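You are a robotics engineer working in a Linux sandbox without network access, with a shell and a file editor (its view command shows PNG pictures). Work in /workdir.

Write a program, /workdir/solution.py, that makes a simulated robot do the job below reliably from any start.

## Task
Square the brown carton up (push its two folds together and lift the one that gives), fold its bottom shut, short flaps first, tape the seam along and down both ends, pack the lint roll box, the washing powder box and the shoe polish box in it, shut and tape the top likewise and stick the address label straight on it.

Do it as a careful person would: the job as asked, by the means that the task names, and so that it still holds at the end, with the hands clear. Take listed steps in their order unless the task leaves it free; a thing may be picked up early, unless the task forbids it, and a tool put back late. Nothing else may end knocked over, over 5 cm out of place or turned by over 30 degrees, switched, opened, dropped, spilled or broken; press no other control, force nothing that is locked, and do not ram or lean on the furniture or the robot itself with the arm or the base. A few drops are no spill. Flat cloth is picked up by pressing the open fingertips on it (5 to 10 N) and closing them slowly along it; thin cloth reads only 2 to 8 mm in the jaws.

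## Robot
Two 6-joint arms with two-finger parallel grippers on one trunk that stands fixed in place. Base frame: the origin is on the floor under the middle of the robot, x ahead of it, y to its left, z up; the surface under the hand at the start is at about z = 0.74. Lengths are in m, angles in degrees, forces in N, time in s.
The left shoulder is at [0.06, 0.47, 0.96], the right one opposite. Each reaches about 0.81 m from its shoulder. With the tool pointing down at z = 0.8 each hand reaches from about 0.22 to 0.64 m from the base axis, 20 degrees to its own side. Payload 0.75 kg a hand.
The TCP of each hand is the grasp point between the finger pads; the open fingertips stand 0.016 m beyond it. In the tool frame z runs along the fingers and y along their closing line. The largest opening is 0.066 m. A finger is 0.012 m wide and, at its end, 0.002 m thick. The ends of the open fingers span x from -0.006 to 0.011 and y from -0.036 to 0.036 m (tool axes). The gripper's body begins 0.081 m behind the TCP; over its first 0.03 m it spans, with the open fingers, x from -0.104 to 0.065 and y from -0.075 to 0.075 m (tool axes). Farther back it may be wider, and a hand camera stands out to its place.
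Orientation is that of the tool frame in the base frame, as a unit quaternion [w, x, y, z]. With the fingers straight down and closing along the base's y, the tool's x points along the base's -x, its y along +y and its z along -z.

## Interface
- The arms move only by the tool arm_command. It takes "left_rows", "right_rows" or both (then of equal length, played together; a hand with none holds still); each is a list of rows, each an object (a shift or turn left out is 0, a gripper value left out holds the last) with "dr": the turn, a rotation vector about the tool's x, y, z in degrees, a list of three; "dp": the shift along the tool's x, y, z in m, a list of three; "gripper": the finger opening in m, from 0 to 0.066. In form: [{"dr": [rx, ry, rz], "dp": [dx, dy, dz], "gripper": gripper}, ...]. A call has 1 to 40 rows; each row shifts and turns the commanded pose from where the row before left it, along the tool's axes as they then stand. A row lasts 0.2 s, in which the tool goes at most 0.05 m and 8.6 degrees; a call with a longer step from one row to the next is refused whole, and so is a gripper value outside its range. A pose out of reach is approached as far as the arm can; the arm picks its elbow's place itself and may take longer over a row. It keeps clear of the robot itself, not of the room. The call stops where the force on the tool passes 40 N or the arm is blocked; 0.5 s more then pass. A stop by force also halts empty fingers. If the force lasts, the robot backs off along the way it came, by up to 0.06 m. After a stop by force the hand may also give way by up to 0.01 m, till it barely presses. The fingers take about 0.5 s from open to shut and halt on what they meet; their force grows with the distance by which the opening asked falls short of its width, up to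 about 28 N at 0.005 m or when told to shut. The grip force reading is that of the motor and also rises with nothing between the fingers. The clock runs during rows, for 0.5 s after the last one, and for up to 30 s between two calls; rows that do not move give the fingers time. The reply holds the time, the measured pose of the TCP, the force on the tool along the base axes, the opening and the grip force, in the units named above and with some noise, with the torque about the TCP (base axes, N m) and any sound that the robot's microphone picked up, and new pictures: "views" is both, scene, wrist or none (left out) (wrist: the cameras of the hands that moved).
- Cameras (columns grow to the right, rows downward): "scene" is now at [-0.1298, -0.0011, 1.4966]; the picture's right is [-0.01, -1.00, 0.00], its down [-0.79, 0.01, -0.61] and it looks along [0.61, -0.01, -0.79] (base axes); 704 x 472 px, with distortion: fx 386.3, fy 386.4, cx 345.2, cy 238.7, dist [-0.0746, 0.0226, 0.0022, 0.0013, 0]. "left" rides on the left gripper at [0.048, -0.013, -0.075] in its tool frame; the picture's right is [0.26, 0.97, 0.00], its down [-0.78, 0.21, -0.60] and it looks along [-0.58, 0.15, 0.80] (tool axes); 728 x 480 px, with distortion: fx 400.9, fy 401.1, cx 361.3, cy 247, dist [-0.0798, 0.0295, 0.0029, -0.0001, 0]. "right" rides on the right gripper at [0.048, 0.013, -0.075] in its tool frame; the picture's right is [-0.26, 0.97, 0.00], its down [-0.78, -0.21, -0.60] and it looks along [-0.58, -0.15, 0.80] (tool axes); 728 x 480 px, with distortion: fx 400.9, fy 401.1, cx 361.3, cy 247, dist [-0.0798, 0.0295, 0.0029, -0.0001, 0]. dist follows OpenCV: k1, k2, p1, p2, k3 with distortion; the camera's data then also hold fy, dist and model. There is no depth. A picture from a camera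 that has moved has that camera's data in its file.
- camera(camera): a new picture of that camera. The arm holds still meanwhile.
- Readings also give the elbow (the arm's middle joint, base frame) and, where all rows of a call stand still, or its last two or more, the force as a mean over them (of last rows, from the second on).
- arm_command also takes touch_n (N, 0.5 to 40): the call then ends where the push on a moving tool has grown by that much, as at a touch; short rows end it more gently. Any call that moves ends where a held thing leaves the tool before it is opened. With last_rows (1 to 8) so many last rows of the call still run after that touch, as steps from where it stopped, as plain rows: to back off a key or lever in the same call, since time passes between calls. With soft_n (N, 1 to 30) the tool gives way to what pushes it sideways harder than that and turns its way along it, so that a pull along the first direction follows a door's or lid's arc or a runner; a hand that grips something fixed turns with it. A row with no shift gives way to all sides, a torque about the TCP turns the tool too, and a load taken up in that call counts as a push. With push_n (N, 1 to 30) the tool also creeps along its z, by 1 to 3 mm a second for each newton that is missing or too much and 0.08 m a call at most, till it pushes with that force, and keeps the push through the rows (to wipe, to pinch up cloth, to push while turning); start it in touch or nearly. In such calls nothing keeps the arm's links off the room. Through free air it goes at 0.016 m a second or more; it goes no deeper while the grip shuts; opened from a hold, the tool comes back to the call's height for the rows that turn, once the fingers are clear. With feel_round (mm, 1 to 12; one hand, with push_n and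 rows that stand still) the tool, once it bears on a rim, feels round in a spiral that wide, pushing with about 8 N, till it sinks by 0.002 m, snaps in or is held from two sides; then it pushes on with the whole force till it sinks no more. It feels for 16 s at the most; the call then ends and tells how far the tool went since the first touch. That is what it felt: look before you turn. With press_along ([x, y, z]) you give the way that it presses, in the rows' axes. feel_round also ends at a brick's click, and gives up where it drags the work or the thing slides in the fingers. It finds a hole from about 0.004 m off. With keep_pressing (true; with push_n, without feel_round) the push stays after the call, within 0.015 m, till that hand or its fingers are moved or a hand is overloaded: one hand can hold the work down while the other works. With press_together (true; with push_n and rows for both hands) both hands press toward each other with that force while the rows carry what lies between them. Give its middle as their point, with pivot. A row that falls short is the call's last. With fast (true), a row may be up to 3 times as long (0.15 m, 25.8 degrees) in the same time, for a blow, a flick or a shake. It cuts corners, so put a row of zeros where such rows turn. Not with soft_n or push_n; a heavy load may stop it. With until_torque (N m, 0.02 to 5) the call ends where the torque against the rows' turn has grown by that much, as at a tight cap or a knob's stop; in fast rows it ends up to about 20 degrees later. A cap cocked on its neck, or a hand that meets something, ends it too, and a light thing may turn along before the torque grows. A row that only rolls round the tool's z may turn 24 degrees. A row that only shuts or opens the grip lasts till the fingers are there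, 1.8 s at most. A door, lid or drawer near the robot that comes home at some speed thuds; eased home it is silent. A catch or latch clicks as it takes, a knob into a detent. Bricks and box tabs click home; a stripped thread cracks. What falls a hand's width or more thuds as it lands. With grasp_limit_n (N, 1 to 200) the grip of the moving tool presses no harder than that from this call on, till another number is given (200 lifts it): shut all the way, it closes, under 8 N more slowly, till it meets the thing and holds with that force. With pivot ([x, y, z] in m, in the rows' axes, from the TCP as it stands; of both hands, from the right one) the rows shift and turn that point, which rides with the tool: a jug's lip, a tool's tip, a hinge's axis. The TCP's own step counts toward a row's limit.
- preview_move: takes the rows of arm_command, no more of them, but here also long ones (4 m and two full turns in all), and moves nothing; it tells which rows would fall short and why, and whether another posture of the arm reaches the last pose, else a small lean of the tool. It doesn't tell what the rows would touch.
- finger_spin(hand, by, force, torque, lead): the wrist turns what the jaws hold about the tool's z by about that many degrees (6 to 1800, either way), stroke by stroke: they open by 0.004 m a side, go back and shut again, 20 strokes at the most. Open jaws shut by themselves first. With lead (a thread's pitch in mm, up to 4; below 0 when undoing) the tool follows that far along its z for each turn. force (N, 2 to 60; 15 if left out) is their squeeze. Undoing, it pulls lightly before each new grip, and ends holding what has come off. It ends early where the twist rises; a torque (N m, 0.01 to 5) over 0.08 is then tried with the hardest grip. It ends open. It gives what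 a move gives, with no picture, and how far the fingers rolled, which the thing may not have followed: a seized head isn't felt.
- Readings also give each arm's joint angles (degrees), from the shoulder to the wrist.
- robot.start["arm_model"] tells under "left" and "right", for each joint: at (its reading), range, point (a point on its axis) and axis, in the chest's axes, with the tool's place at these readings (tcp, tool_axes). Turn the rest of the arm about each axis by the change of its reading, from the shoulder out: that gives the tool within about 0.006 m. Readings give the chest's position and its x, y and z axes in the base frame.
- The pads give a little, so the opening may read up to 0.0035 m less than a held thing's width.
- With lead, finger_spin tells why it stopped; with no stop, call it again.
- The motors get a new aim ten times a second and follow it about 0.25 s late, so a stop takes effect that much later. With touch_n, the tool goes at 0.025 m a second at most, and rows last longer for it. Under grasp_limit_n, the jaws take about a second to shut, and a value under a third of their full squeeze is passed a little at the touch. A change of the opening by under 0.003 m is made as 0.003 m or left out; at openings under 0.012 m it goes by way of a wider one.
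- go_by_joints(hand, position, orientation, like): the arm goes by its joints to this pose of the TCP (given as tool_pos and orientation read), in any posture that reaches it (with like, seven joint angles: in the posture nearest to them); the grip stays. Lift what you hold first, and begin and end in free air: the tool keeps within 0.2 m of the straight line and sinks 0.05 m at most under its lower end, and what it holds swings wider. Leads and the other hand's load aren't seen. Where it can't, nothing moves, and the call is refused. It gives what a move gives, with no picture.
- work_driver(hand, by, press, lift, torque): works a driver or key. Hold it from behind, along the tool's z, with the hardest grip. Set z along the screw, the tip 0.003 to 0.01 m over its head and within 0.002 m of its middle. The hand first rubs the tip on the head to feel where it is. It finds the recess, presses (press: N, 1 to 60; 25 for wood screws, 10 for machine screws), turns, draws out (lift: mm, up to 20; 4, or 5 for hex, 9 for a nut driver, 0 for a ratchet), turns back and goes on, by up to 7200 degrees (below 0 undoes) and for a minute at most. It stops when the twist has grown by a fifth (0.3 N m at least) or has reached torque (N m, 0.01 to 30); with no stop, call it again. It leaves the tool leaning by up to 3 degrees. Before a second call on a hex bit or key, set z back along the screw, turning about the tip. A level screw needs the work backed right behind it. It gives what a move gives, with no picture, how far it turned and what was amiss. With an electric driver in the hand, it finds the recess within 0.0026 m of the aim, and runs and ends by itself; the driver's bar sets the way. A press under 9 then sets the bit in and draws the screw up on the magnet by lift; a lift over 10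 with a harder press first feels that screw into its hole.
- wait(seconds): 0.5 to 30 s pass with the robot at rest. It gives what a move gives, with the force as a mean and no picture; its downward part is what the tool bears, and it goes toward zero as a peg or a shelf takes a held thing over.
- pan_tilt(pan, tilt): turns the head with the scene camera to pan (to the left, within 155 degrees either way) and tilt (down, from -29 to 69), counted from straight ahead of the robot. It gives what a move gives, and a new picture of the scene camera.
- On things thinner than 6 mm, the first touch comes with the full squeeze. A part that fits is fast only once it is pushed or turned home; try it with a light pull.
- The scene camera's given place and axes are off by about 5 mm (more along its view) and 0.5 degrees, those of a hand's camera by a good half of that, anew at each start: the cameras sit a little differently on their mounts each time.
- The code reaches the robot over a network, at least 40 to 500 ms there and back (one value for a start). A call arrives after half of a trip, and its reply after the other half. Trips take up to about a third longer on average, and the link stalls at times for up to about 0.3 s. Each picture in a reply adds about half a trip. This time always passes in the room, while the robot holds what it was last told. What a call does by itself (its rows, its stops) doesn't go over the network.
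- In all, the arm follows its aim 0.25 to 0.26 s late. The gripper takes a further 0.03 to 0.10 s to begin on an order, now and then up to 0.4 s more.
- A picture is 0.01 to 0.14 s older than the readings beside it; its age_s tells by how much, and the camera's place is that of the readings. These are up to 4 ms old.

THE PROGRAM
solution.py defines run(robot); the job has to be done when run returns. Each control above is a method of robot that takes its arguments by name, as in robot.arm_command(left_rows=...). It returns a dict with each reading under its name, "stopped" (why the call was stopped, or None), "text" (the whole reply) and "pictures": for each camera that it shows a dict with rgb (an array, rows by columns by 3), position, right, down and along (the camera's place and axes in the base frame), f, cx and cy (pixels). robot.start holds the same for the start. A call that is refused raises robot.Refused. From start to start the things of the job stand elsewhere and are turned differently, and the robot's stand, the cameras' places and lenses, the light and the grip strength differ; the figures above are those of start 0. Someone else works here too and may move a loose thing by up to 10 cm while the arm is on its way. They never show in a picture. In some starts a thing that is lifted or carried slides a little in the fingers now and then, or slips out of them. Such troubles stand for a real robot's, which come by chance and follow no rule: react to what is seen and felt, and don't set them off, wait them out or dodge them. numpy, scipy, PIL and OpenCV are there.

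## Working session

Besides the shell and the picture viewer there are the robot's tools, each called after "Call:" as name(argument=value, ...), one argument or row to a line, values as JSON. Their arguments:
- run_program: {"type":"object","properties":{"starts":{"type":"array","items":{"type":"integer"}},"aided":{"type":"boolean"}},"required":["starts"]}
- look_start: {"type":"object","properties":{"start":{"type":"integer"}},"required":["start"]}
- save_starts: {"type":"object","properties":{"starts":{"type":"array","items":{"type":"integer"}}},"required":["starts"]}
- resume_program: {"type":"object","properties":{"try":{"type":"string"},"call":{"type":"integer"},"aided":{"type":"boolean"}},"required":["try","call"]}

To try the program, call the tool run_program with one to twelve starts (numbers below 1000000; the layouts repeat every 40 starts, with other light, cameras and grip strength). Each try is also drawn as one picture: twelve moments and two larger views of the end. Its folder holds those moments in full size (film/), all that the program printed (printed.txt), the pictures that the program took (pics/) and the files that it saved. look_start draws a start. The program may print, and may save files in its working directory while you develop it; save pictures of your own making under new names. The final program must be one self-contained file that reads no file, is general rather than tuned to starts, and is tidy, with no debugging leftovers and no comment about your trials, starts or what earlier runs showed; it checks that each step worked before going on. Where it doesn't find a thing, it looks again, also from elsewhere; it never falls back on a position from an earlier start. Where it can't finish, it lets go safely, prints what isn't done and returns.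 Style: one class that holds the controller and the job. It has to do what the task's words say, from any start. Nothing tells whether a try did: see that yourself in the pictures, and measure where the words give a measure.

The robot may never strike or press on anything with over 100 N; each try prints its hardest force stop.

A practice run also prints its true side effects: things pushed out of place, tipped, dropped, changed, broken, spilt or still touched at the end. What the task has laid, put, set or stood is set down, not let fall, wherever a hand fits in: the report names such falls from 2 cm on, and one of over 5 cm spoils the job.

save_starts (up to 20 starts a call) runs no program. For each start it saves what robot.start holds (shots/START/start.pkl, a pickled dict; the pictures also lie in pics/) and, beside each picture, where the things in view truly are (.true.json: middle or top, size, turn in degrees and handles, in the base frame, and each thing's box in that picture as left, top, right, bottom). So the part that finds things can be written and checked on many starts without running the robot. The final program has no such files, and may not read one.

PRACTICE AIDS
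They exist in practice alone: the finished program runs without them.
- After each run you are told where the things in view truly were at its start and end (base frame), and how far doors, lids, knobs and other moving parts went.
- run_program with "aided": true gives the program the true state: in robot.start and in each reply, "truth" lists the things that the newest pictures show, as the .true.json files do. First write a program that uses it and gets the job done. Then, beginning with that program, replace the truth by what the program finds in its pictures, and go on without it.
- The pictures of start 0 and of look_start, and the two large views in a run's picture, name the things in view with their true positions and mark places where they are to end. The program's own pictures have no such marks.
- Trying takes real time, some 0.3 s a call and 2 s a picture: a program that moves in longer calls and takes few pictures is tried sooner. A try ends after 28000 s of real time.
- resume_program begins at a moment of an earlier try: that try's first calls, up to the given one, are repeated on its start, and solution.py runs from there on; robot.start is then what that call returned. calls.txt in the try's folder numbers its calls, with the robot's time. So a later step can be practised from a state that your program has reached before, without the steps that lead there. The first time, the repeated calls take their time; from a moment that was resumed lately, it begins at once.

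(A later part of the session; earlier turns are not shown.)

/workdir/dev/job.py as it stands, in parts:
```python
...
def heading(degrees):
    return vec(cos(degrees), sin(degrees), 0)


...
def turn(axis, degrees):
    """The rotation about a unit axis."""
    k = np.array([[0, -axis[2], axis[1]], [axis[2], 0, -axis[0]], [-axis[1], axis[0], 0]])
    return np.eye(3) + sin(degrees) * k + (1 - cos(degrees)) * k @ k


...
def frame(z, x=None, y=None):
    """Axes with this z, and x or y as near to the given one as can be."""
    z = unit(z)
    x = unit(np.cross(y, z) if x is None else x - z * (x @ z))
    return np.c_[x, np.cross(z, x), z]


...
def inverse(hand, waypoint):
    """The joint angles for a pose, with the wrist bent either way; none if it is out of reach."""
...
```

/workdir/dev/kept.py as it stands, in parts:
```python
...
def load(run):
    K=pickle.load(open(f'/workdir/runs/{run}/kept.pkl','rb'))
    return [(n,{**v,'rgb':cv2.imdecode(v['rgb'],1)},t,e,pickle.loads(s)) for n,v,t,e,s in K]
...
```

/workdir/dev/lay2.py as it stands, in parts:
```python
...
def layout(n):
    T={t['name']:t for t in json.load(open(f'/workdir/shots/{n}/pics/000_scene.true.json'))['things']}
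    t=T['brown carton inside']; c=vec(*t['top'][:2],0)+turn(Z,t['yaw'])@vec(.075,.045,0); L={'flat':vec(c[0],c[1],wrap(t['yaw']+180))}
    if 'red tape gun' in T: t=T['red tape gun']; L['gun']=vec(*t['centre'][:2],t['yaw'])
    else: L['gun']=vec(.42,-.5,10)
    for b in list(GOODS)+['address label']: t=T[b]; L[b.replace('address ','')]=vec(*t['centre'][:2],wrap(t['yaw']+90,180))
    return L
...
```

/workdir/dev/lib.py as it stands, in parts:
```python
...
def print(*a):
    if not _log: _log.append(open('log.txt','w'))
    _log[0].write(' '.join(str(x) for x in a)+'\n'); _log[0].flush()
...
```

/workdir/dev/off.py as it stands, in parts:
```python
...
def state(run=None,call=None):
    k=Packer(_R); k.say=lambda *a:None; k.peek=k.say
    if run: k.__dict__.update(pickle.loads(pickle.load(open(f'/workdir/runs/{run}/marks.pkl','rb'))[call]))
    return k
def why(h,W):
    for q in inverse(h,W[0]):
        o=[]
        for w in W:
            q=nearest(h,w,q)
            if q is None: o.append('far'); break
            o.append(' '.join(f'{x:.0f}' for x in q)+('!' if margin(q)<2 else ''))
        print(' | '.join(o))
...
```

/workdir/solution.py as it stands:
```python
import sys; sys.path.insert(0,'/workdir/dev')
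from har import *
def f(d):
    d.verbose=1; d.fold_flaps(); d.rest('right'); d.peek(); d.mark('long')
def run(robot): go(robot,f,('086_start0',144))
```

View /workdir/runs/070_start0/film.png

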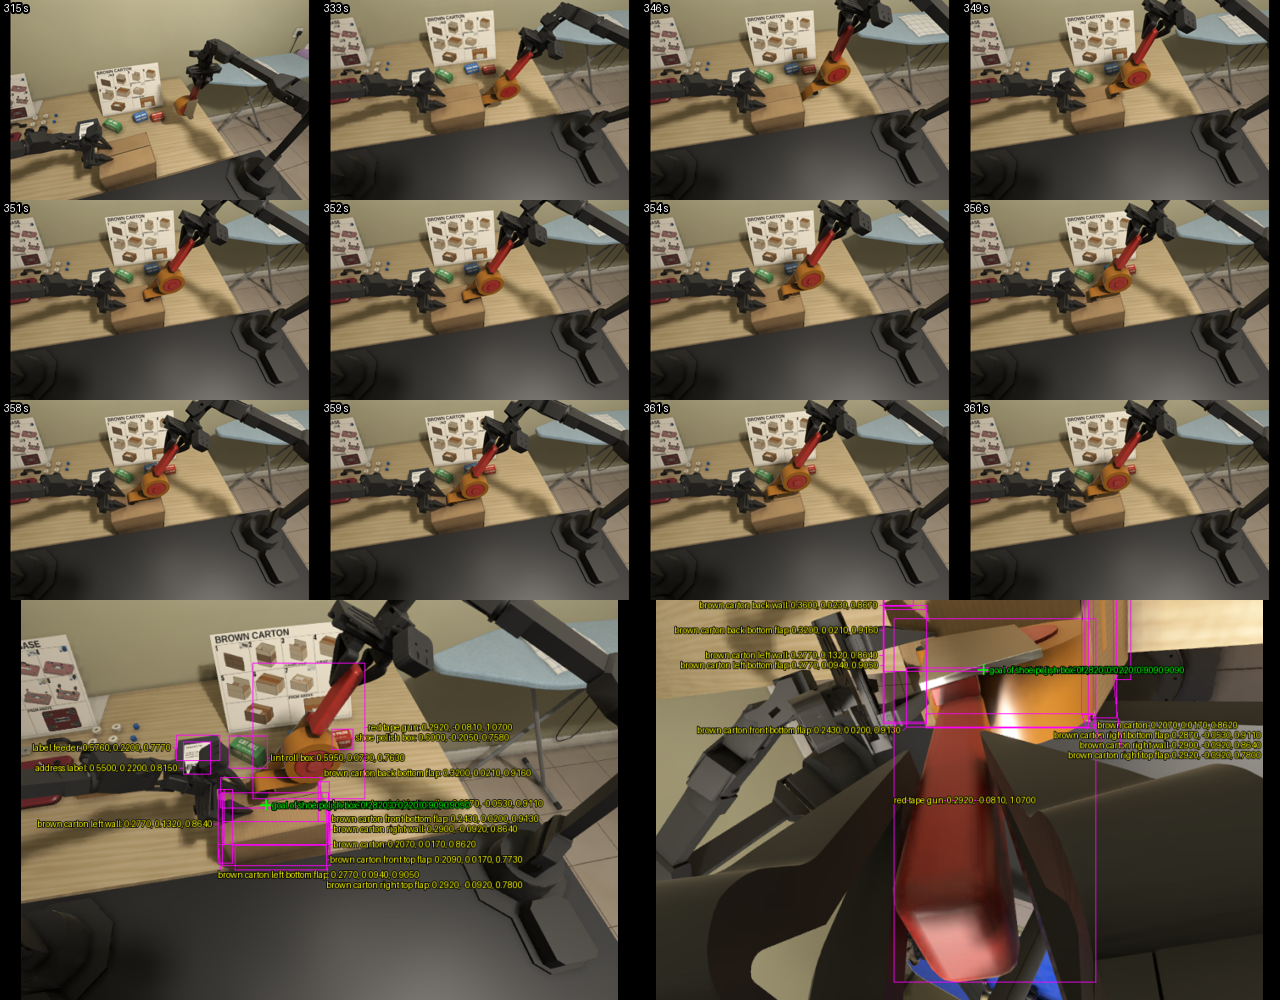

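```bash
cd /workdir && for r in 060 061 062 063 064 065 066 067 069 070; do echo "## $r $(grep -o "Dev(robot,([^)]*)" runs/${r}_start0/solution.py)"; grep '^#[0-9]* C' runs/${r}_start0/log.txt | python3 -c "
import sys,re
for l in sys.stdin:
    m=re.match(r'(#\d+) C \[(.*?)\] (\S+) .*roller \[(.*?)\] nose \[(.*?)\].*?(\[[^\[]*heard.*?\]|\[\]) (\[.*)',l)
    if m and ('heard' in l): print(m[1],' '.join(m[4].split()[1:]),'n',m[5].split()[1],re.sub(r'heard: | at .*? s','',m[6])[:90],m[7])
"; done; grep -h heard runs/06*/log.txt | sed 's/.*heard/heard/' | cut -c1-140 | sort | uniq | sed -n '1p;$p'; tail -n +5 runs/06[2345]_start0/solution.py | grep 'for s,z' | cut -c1-260
```

```text
## 060 Dev(robot,('059_start0',196)
## 061 Dev(robot,('059_start0',196)
## 062 Dev(robot,('059_start0',188)
#197 -0.091 0.928 n 0.18 ['rip'] [90.3, 90.4]
#198 -0.096 0.899 n 0.06 ['rip'] [90.3, 90.3]
#200 -0.013 0.948 n 0.28 ['rip'] [90.3, 90.3]
## 063 Dev(robot,('059_start0',196)
#204 -0.066 0.927 n 0.45 ['rip'] [90.3, 90.3]
#205 -0.025 0.928 n 0.46 ['rip'] [90.3, 90.3]
#206 0.009 0.928 n 0.46 ['rip'] [90.3, 90.3]
#208 0.02 0.916 n 0.37 ['snap'] [90.3, 90.3]
## 064 Dev(robot,('063_start0',205)
## 065 Dev(robot,('063_start0',201)
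## 066 Dev(robot,('063_start0',201)
#205 -0.181 0.928 n 0.45 ['rip'] [90.3, 90.3]
#206 -0.143 0.928 n 0.45 ['rip'] [90.3, 90.3]
## 067 Dev(robot,('059_start0',185)
#189 -0.028 0.929 n 0.42 ['rip'] [90.3, 90.3]
#191 -0.044 0.929 n 0.57 ['rip'] [90.3, 90.3]
#192 -0.065 0.929 n 0.75 ['rip'] [90.3, 90.3]
## 069 Dev(robot,('059_start0',188)
#196 -0.106 0.871 n 0.29 ['rip'] [90.3, 90.3]
## 070 Dev(robot,('069_start0',198)
#202 -0.025 0.963 n 0.45 ['snap'] [90.3, 90.3]
heard: rip']
heard: snap'] [90.3, 90.3]
    for s,z,b in ((-0.16,-0.04,30),(-0.125,-0.04,30),(-0.115,-0.04,30),(-0.10,-0.04,30),(-0.10,-0.02,30),(-0.11,0.005,30),(-0.11,0.03,25),(-0.09,0.03,15),(-0.08,0.01,15),(-0.05,0.005,15),(-0.02,0.005,15),(-0.02,0.06,20)): gstep(d,G(s,z,b))
    for s,z,b in ((0.03,0.0,25),(0.07,0.0,25),(0.105,0.0,25),(0.115,0.015,25),(0.14,0.012,25),(0.17,0.012,25),(0.17,0.012,35),(0.17,0.012,42),(0.17,0.02,50),(0.17,0.05,50),(0.05,0.12,40)): gstep(d,G(s,z,b))
    for s,z,b in ((0.075,0.012,22),(0.09,0.03,15),(0.12,0.035,12),(0.15,0.03,10),(0.175,0.03,10),(0.175,0.0,10),(0.17,-0.025,8),(0.16,-0.04,5),(0.145,-0.045,5),(0.13,-0.045,5),(0.16,0.0,15),(0.1,0.1,25)): gstep(d,G(s,z,b)); d.look('left',say=False)
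    for s,z,b in ((0.03,0.0,22),(0.07,0.0,22)): gstep(d,G(s,z,b))
    for s,z,b in ((0.1,0.035,15),(0.15,0.035,10),(0.175,0.03,10),(0.175,0.0,10),(0.17,-0.025,8),(0.16,-0.04,5),(0.145,-0.045,5),(0.13,-0.045,5),(0.115,-0.045,5),(0.16,-0.03,5),(0.16,0.03,15),(0.1,0.1,25)): gstep(d,G(s,z,b)); d.look('left',say=False)
```

```bash
cd /workdir && for r in 062 063 067; do echo "## $r"; tail -n +5 runs/${r}_start0/solution.py | grep 'for ' | cut -c1-330; grep '^#[0-9]* C' runs/${r}_start0/log.txt | sed 's/C \[[^]]*\] [^ ]* //; s/F \[[^]]*\]//; s/  */ /g' | tail -11; done
```

```text
## 062
    for s,z,b in ((-0.16,-0.04,30),(-0.125,-0.04,30),(-0.115,-0.04,30),(-0.10,-0.04,30),(-0.10,-0.02,30),(-0.11,0.005,30),(-0.11,0.03,25),(-0.09,0.03,15),(-0.08,0.01,15),(-0.05,0.005,15),(-0.02,0.005,15),(-0.02,0.06,20)): gstep(d,G(s,z,b))
#190 sw -8 play -2 roller [ 0.291 -0.107 0.87 ] nose [-0.03 0.49 -0.87] [4, 4, 8] [] [90.3, 90.3]
#191 sw -8 play -1 roller [ 0.293 -0.105 0.866] nose [-0.03 0.47 -0.88] [2, 7, 8] [] [90.3, 90.3]
#192 sw -8 play 2 roller [ 0.294 -0.106 0.856] nose [-0.03 0.41 -0.91] [0, 10, 9] [] [90.3, 90.3]
#193 sw -8 play 3 roller [ 0.297 -0.106 0.874] nose [-0.02 0.4 -0.92] [-1, 7, 9] [] [90.3, 90.3]
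#194 sw -8 play 3 roller [ 0.293 -0.109 0.899] nose [-0.03 0.41 -0.91] [1, 2, 11] [] [90.3, 90.3]
#195 sw -8 play 4 roller [ 0.294 -0.113 0.929] nose [-0.02 0.33 -0.94] [1, 3, 6] [] [90.3, 90.3]
#196 sw -8 play 4 roller [ 0.294 -0.099 0.931] nose [-0.01 0.16 -0.99] [0, 3, 5] [] [90.3, 90.3]
#197 sw -10 play 4 roller [ 0.296 -0.091 0.928] nose [-0.02 0.18 -0.98] [-3, 9, -9] ['heard: rip'] [90.3, 90.4]
#198 sw -9 play 7 roller [ 0.301 -0.096 0.899] nose [-0.02 0.06 -1. ] [-10, 14, 7] ['heard: rip'] [90.3, 90.3]
#199 sw -10 play 9 roller [ 0.297 -0.068 0.897] nose [-0.03 0.04 -1. ] [-8, 12, 8] [] [90.3, 90.3]
#200 sw -3 play -0 roller [ 0.309 -0.013 0.948] nose [ 0.04 0.28 -0.96] [-3, -4, 18] ['heard: rip'] [90.3, 90.3]
## 063
    for s,z,b in ((0.03,0.0,25),(0.07,0.0,25),(0.105,0.0,25),(0.115,0.015,25),(0.14,0.012,25),(0.17,0.012,25),(0.17,0.012,35),(0.17,0.012,42),(0.17,0.02,50),(0.17,0.05,50),(0.05,0.12,40)): gstep(d,G(s,z,b))
#204 sw -7 play -8 roller [ 0.299 -0.066 0.927] nose [ 0.04 0.45 -0.89] [4, 0, -8] ['heard: rip'] [90.3, 90.3]
#205 sw -8 play -9 roller [ 0.295 -0.025 0.928] nose [ 0.03 0.46 -0.89] [3, -1, -7] ['heard: rip'] [90.3, 90.3]
#206 sw -8 play -9 roller [0.295 0.009 0.928] nose [ 0.03 0.46 -0.89] [3, 0, -7] ['heard: rip'] [90.3, 90.3]
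#207 sw -7 play -6 roller [ 0.295 -0.002 0.917] nose [ 0.03 0.38 -0.92] [3, 1, 7] [] [90.3, 90.3]
#208 sw -7 play -5 roller [0.296 0.02 0.916] nose [ 0.03 0.37 -0.93] [3, 1, 3] ['heard: snap'] [90.3, 90.3]
#209 sw -7 play -4 roller [0.296 0.046 0.911] nose [ 0.03 0.35 -0.94] [2, 1, 6] [] [90.3, 90.3]
#210 sw -6 play -4 roller [0.3 0.051 0.911] nose [ 0.04 0.5 -0.87] [1, -2, 4] [] [90.3, 90.3]
#211 sw -7 play -4 roller [0.3 0.061 0.926] nose [ 0.04 0.62 -0.78] [2, -3, -6] [] [90.3, 90.3]
#212 sw -7 play -4 roller [0.303 0.064 0.944] nose [ 0.04 0.73 -0.68] [0, -1, -13] [] [90.3, 90.3]
#213 sw -6 play -1 roller [0.3 0.047 0.932] nose [ 0.04 0.67 -0.74] [4, 2, 11] [] [90.3, 90.3]
#214 sw -6 play -1 roller [ 0.305 -0.077 1.002] nose [ 0.04 0.53 -0.85] [1, 1, 12] [] [90.3, 90.3]
## 067
    for s,z,b in ((0.05,0.015,-25),(0.05,0.0,-25),(0.09,0.0,-30),(0.105,0.0,-45),(0.12,0.012,-65),(0.128,0.0,-70),(0.12,-0.005,-70),(0.11,-0.005,-70),(0.11,-0.02,-70),(0.11,-0.04,-70),(0.11,-0.04,-60),(0.11,-0.04,-50),(0.11,-0.04,-40),(0.11,-0.04,-30),(0.16,-0.03,-40)): gstep(d,G(s,z,b))
#193 sw -7 play 2 roller [ 0.311 -0.092 0.942] nose [ 0.01 0.91 -0.41] [3, 1, 4] [] [90.3, 90.3]
#194 sw -7 play 2 roller [ 0.318 -0.099 0.93 ] nose [ 0.02 0.94 -0.33] [3, 0, 4] [] [90.3, 90.3]
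#195 sw -7 play 2 roller [ 0.318 -0.094 0.927] nose [ 0.02 0.94 -0.33] [2, 3, 3] [] [90.3, 90.3]
#196 sw -8 play 3 roller [ 0.318 -0.081 0.931] nose [ 0.03 0.95 -0.31] [2, 2, 3] [] [90.3, 90.3]
#197 sw -7 play 4 roller [ 0.319 -0.075 0.931] nose [ 0.02 0.96 -0.27] [0, -1, -2] [] [90.3, 90.3]
#198 sw -7 play 8 roller [ 0.32 -0.067 0.93 ] nose [ 0.02 0.98 -0.2 ] [0, -1, -4] [] [90.3, 90.3]
#199 sw -8 play 10 roller [ 0.318 -0.054 0.931] nose [ 0.04 0.95 -0.32] [2, -1, 1] [] [90.3, 90.3]
#200 sw -7 play 10 roller [ 0.313 -0.044 0.93 ] nose [ 0.03 0.88 -0.47] [1, -2, -3] [] [90.3, 90.3]
#201 sw -6 play 10 roller [ 0.307 -0.036 0.93 ] nose [ 0.02 0.79 -0.61] [2, -3, -11] [] [90.3, 90.4]
#202 sw -5 play 10 roller [ 0.303 -0.031 0.93 ] nose [ 0.03 0.69 -0.73] [4, -3, -19] [] [90.3, 90.4]
#203 sw -7 play 14 roller [ 0.314 -0.082 0.931] nose [ 0.04 0.8 -0.59] [0, -2, 2] [] [90.3, 90.3]
```

View /workdir/runs/063_start0/film.png

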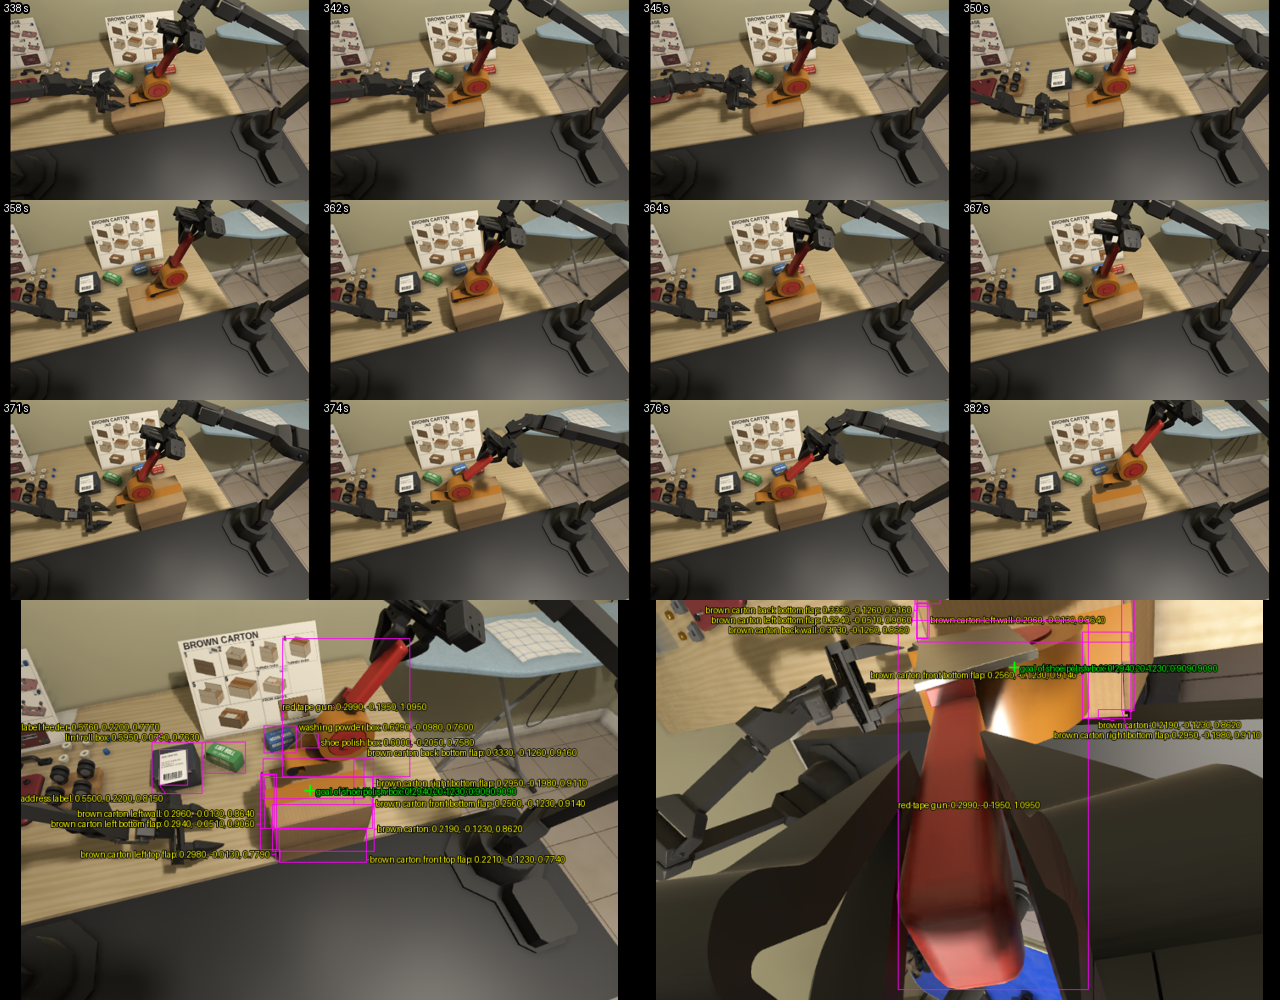

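```bash
cd /workdir && cat dev/plan40.py dev/lay2.py | head -60; cat > tmp/a.py <<'E'
import sys; sys.path.insert(0,'/workdir/dev')
from off import *
import json,glob
d=state('095_start0',219)
GRIP=vec(-.105,-.02,-.004)
def T(sig,play=0): return turn(Z,play)@turn(Y,sig-90)@DOWN@turn(Z,180)
def wp(p,u,b,sig,play):
    G=frame(np.cross(Z,u),x=-Z*cos(b)+u*sin(b)); t=T(sig,play)
    return at(p,G@t,t.T@(ROLLER-GRIP))
for pl in (SHUTTING[0],SHUTTING[-1]):
  for top in (.919,.847):
    u=heading(pl[2]); c=vec(*pl[:2],top)
    W=[wp(c+u*s+Z*z,u,b,50,p) for s,z,b,p in ((-.16,.04,15,0),(-.16,-.05,18,-3),(-.126,-.05,18,-8),(-.12,.012,18,-8),(-.02,.012,20,8),(.03,.012,-5,8),(.07,.012,-28,8),(.113,.012,-45,8),(.126,0,-48,10),(.126,-.05,-48,10),(.165,-.05,-30,10))]
    print(pl,top); why('right',W)
G=[]
for n in range(40):
    t=[x for x in json.load(open(glob.glob(f'shots/{n}/pics/*scene.true.json')[0])) if x['name']=='red tape gun'] if 1 else 0
    G.append((*t[0]['centre'][:2],t[0]['yaw']))
G=np.array(G); print(G.min(0),G.max(0))
E
python tmp/a.py
```

```text
from lay2 import *
import time
job.log=print
ims=[]
class R: start=pickle.load(open('/workdir/shots/0/start.pkl','rb'))
COL=dict(zip(GOODS,((0,170,0),(0,80,255),(220,0,0))))
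for n in range(40):
    t=time.time(); L=layout(n); k=Packer(R)
    for a,p in L.items(): k.note(a,p)
    im=plot(L,n)
    def mv(b,Zs,reach=.7):
        r=k.plan_carry(b,k.parking(b,Zs,reach)); g=r[2] if r else k.nearer_place(b)
        if g is None: raise Failed(b+' stuck')
        k.note(b,g); rect(im,g,GOODS[b][1],COL[b],th=2 if r else 1)
    k.move_box=mv
    try:
        p=k.squaring_place(); S_=k.shutting_place(); Zs=k.squaring_zones(p)+[on_table(S_,(.26,.19,.1)),on_table(S_,(.38,.08,.1))]; rect(im,p,FLAT,(0,0,0),th=2); rect(im,S_,(.227,.157),(0,0,0),th=1)
        if not k.plan_slide('flat',p): print(n,'no slide')
        k.clear(Zs)
    except Failed as e: print(n,e)
    if time.time()-t>15: print(n,'t',time.time()-t)
    ims.append(im)
sheet(ims,6)
from kept import *
def layout(n):
    T={t['name']:t for t in json.load(open(f'/workdir/shots/{n}/pics/000_scene.true.json'))['things']}
    t=T['brown carton inside']; c=vec(*t['top'][:2],0)+turn(Z,t['yaw'])@vec(.075,.045,0); L={'flat':vec(c[0],c[1],wrap(t['yaw']+180))}
    if 'red tape gun' in T: t=T['red tape gun']; L['gun']=vec(*t['centre'][:2],t['yaw'])
    else: L['gun']=vec(.42,-.5,10)
    for b in list(GOODS)+['address label']: t=T[b]; L[b.replace('address ','')]=vec(*t['centre'][:2],wrap(t['yaw']+90,180))
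    return L
S=300
def px(p): return np.round(np.stack([(0.42-p[...,1])*S,(0.75-p[...,0])*S],-1)).astype(np.int32)
def rect(im,p,size,col,off=0,th=-1):
    q=quad(vec(p[0],p[1],0)+heading(p[2])*off,heading(p[2])*size[0]/2,heading(p[2]+90)*size[1]/2)
    cv2.fillPoly(im,[px(q)],col) if th<0 else cv2.polylines(im,[px(q)],True,col,th)
def plot(L,n):
    im=np.full((int(.6*S),int(1.02*S),3),235,np.uint8); im[-1]=0; im[:,-1]=0
    cv2.line(im,tuple(px(vec(.222,.5))),tuple(px(vec(.222,-.7))),(150,150,150))
    rect(im,L['flat'],FLAT,(200,160,110)); rect(im,L['label'],(.12,.118),(60,60,80),.026); rect(im,L['label'],LABEL,(255,255,255))
    for f in gun_model(L['gun'])[0]: cv2.fillPoly(im,[px(f)],(230,120,0))
    for b,col in zip(GOODS,((0,170,0),(0,80,255),(220,0,0))): rect(im,L[b],GOODS[b][1],col)
    cv2.putText(im,str(n),(3,15),0,.5,(0,0,0)); return im
if __name__=='__main__':
    ims=[]
    for n in range(40):
        L=layout(n); im=plot(L,n); rect(im,(.36,-.08,150),(.227,.157),(0,0,0),th=1); ims.append(im)
    sheet(ims,6)
    A=np.array([[*layout(n)['gun'],*layout(n)['label']] for n in range(40)]); print(A.min(0),A.max(0),np.median(A,0))
[  0.39  -0.14 136.  ] 0.919
3 17 57 42 75 -35 | 1 18 74 50 66 -48 | 3 15 80 53 65 -45 | 4 14 69 50 72 -35 | 18 0 87 36 55 -33 | 53 -7 89 -19 49 7 | 81 6 81 -54 68 28 | 94 25 66 -67 83 28 | 97 30 62 -70 85 27 | 97 32 70 -71 83 35 | 92 21 73 -61 75 39
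3 17 57 -138 -75 145 | 1 18 74 -130 -66 132 | 3 15 80 -127 -65 135 | 4 14 69 -130 -72 145 | 18 0 87 -144 -55 147 | 53 -7 89 -199 -49 187! | 81 6 81 -234 -68 208! | 94 25 66 -247 -83 208! | 97 30 62 -250 -85 207! | 97 32 70 -251 -83 215! | 92 21 73 -241 -75 219!
[  0.39  -0.14 136.  ] 0.847
3 15 74 46 64 -46 | 1 21 85 56 59 -59 | 3 18 90 59 58 -57 | 4 14 83 54 64 -47 | 18 1 99 43 44 -44 | 53 -7 103 -24 36 15 | 81 7 94 -60 60 41 | 94 27 77 -69 78 39 | 97 33 72 -72 81 38 | 97 36 76 -73 79 46 | 92 24 83 -64 69 50
3 15 74 -134 -64 134 | 1 21 85 -124 -59 121 | 3 18 90 -121 -58 123 | 4 14 83 -126 -64 133 | 18 1 99 -137 -44 136 | 53 -7 103 -204 -36 195! | 81 7 94 -240 -60 221! | 94 27 77 -249 -78 219! | 97 33 72 -252 -81 218! | 97 36 76 -253 -79 226! | 92 24 83 -244 -69 230!
[  0.385  -0.08  141.5  ] 0.919
12 27 41 39 77 -29 | 10 26 63 48 67 -42 | 12 22 69 51 65 -40 | 12 22 57 47 73 -30 | 26 8 77 33 55 -29 | 58 1 80 -17 50 5 | 83 13 72 -52 66 24 | 96 31 55 -66 81 22 | 98 37 51 -70 84 21 | 98 37 60 -71 80 30 | 94 27 64 -59 73 34
12 27 41 -141 -77 151 | 10 26 63 -132 -67 138 | 12 22 69 -129 -65 140 | 12 22 57 -133 -73 150 | 26 8 77 -147 -55 151 | 58 1 80 -197 -50 185! | 83 13 72 -232 -66 204! | 96 31 55 -246 -81 202! | 98 37 51 -250 -84 201! | 98 37 60 -251 -80 210! | 94 27 64 -239 -73 214!
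[  0.385  -0.08  141.5  ] 0.847
12 22 63 43 65 -41 | 10 27 74 53 58 -53 | 12 24 80 57 58 -52 | 12 21 72 52 63 -42 | 26 8 90 40 44 -40 | 58 1 95 -22 37 12 | 83 13 86 -58 58 37 | 96 32 68 -69 76 35 | 98 38 63 -72 79 33 | 98 41 67 -73 77 41 | 94 29 74 -63 67 45
12 22 63 -137 -65 139 | 10 27 74 -127 -58 127 | 12 24 80 -123 -58 128 | 12 21 72 -128 -63 138 | 26 8 90 -140 -44 140 | 58 1 95 -202 -37 192! | 83 13 86 -238 -58 217! | 96 32 68 -249 -76 215! | 98 38 63 -252 -79 213! | 98 41 67 -253 -77 221! | 94 29 74 -243 -67 225!Traceback (most recent call last):
  File "/workdir/tmp/a.py", line 17, in <module>
    t=[x for x in json.load(open(glob.glob(f'shots/{n}/pics/*scene.true.json')[0])) if x['name']=='red tape gun'] if 1 else 0
                                                                                       ~^^^^^^^^
TypeError: string indices must be integers, not 'str'
```

```bash
cd /workdir && cat > tmp/a.py <<'E'
import sys; sys.path.insert(0,'/workdir/dev')
from off import *
from lay2 import layout
GRIP=vec(-.105,-.02,-.004)
o=[]
for n in range(40):
    g=layout(n)['gun']; M=turn(Z,g[2]); p=vec(*g[:2],TABLE+.029)+M@GRIP; r=[]
    for e in (0,69):
        w=at(p+M@vec(.25-.25*cos(e),0,.25*sin(e)),M@turn(Y,-10)@DOWN@turn(Z,180),NONE); r.append(inverse('right',w)[0])
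    o.append(f"{n}:({g[0]:.2f},{g[1]:.2f},{g[2]:.0f}) q6 {r[0][5]:.0f},{r[1][5]:.0f} q5 {r[0][4]:.0f}")
print(' | '.join(o))
E
python tmp/a.py
```

```text
0:(0.44,-0.40,5) q6 -175,-178 q5 14 | 1:(0.43,-0.44,-5) q6 -162,-174 q5 13 | 2:(0.44,-0.39,-5) q6 -143,-165 q5 15 | 3:(0.40,-0.45,20) q6 127,161 q5 13 | 4:(0.37,-0.44,-1) q6 -168,-178 q5 6 | 5:(0.42,-0.50,10) q6 134,162 q5 15 | 6:(0.37,-0.42,9) q6 165,177 q5 7 | 7:(0.39,-0.45,5) q6 160,175 q5 9 | 8:(0.42,-0.39,2) q6 -160,-173 q5 12 | 9:(0.42,-0.50,10) q6 134,162 q5 15 | 10:(0.42,-0.37,5) q6 -158,-172 q5 13 | 11:(0.42,-0.50,10) q6 134,162 q5 15 | 12:(0.42,-0.50,10) q6 134,162 q5 15 | 13:(0.36,-0.41,6) q6 -171,-178 q5 6 | 14:(0.42,-0.50,10) q6 134,162 q5 15 | 15:(0.39,-0.50,5) q6 136,166 q5 11 | 16:(0.46,-0.45,5) q6 169,176 q5 15 | 17:(0.40,-0.41,10) q6 166,176 q5 9 | 18:(0.43,-0.43,4) q6 179,180 q5 12 | 19:(0.40,-0.40,0) q6 -150,-171 q5 10 | 20:(0.39,-0.35,-2) q6 -128,-162 q5 13 | 21:(0.34,-0.45,5) q6 141,174 q5 4 | 22:(0.42,-0.40,-1) q6 -155,-172 q5 12 | 23:(0.42,-0.50,10) q6 134,162 q5 15 | 24:(0.39,-0.35,5) q6 -146,-169 q5 11 | 25:(0.44,-0.40,5) q6 -175,-178 q5 14 | 26:(0.39,-0.35,5) q6 -146,-169 q5 11 | 27:(0.41,-0.47,7) q6 148,170 q5 11 | 28:(0.39,-0.36,6) q6 -151,-171 q5 10 | 29:(0.37,-0.37,7) q6 -149,-172 q5 8 | 30:(0.44,-0.32,32) q6 150,167 q5 18 | 31:(0.50,-0.32,2) q6 -151,-166 q5 23 | 32:(0.43,-0.48,17) q6 129,159 q5 16 | 33:(0.42,-0.50,10) q6 134,162 q5 15 | 34:(0.47,-0.41,-2) q6 -161,-172 q5 16 | 35:(0.51,-0.32,6) q6 -161,-171 q5 24 | 36:(0.42,-0.50,10) q6 134,162 q5 15 | 37:(0.45,-0.32,-1) q6 -137,-160 q5 20 | 38:(0.43,-0.34,0) q6 -139,-163 q5 16 | 39:(0.47,-0.49,-11) q6 -168,-175 q5 17
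```

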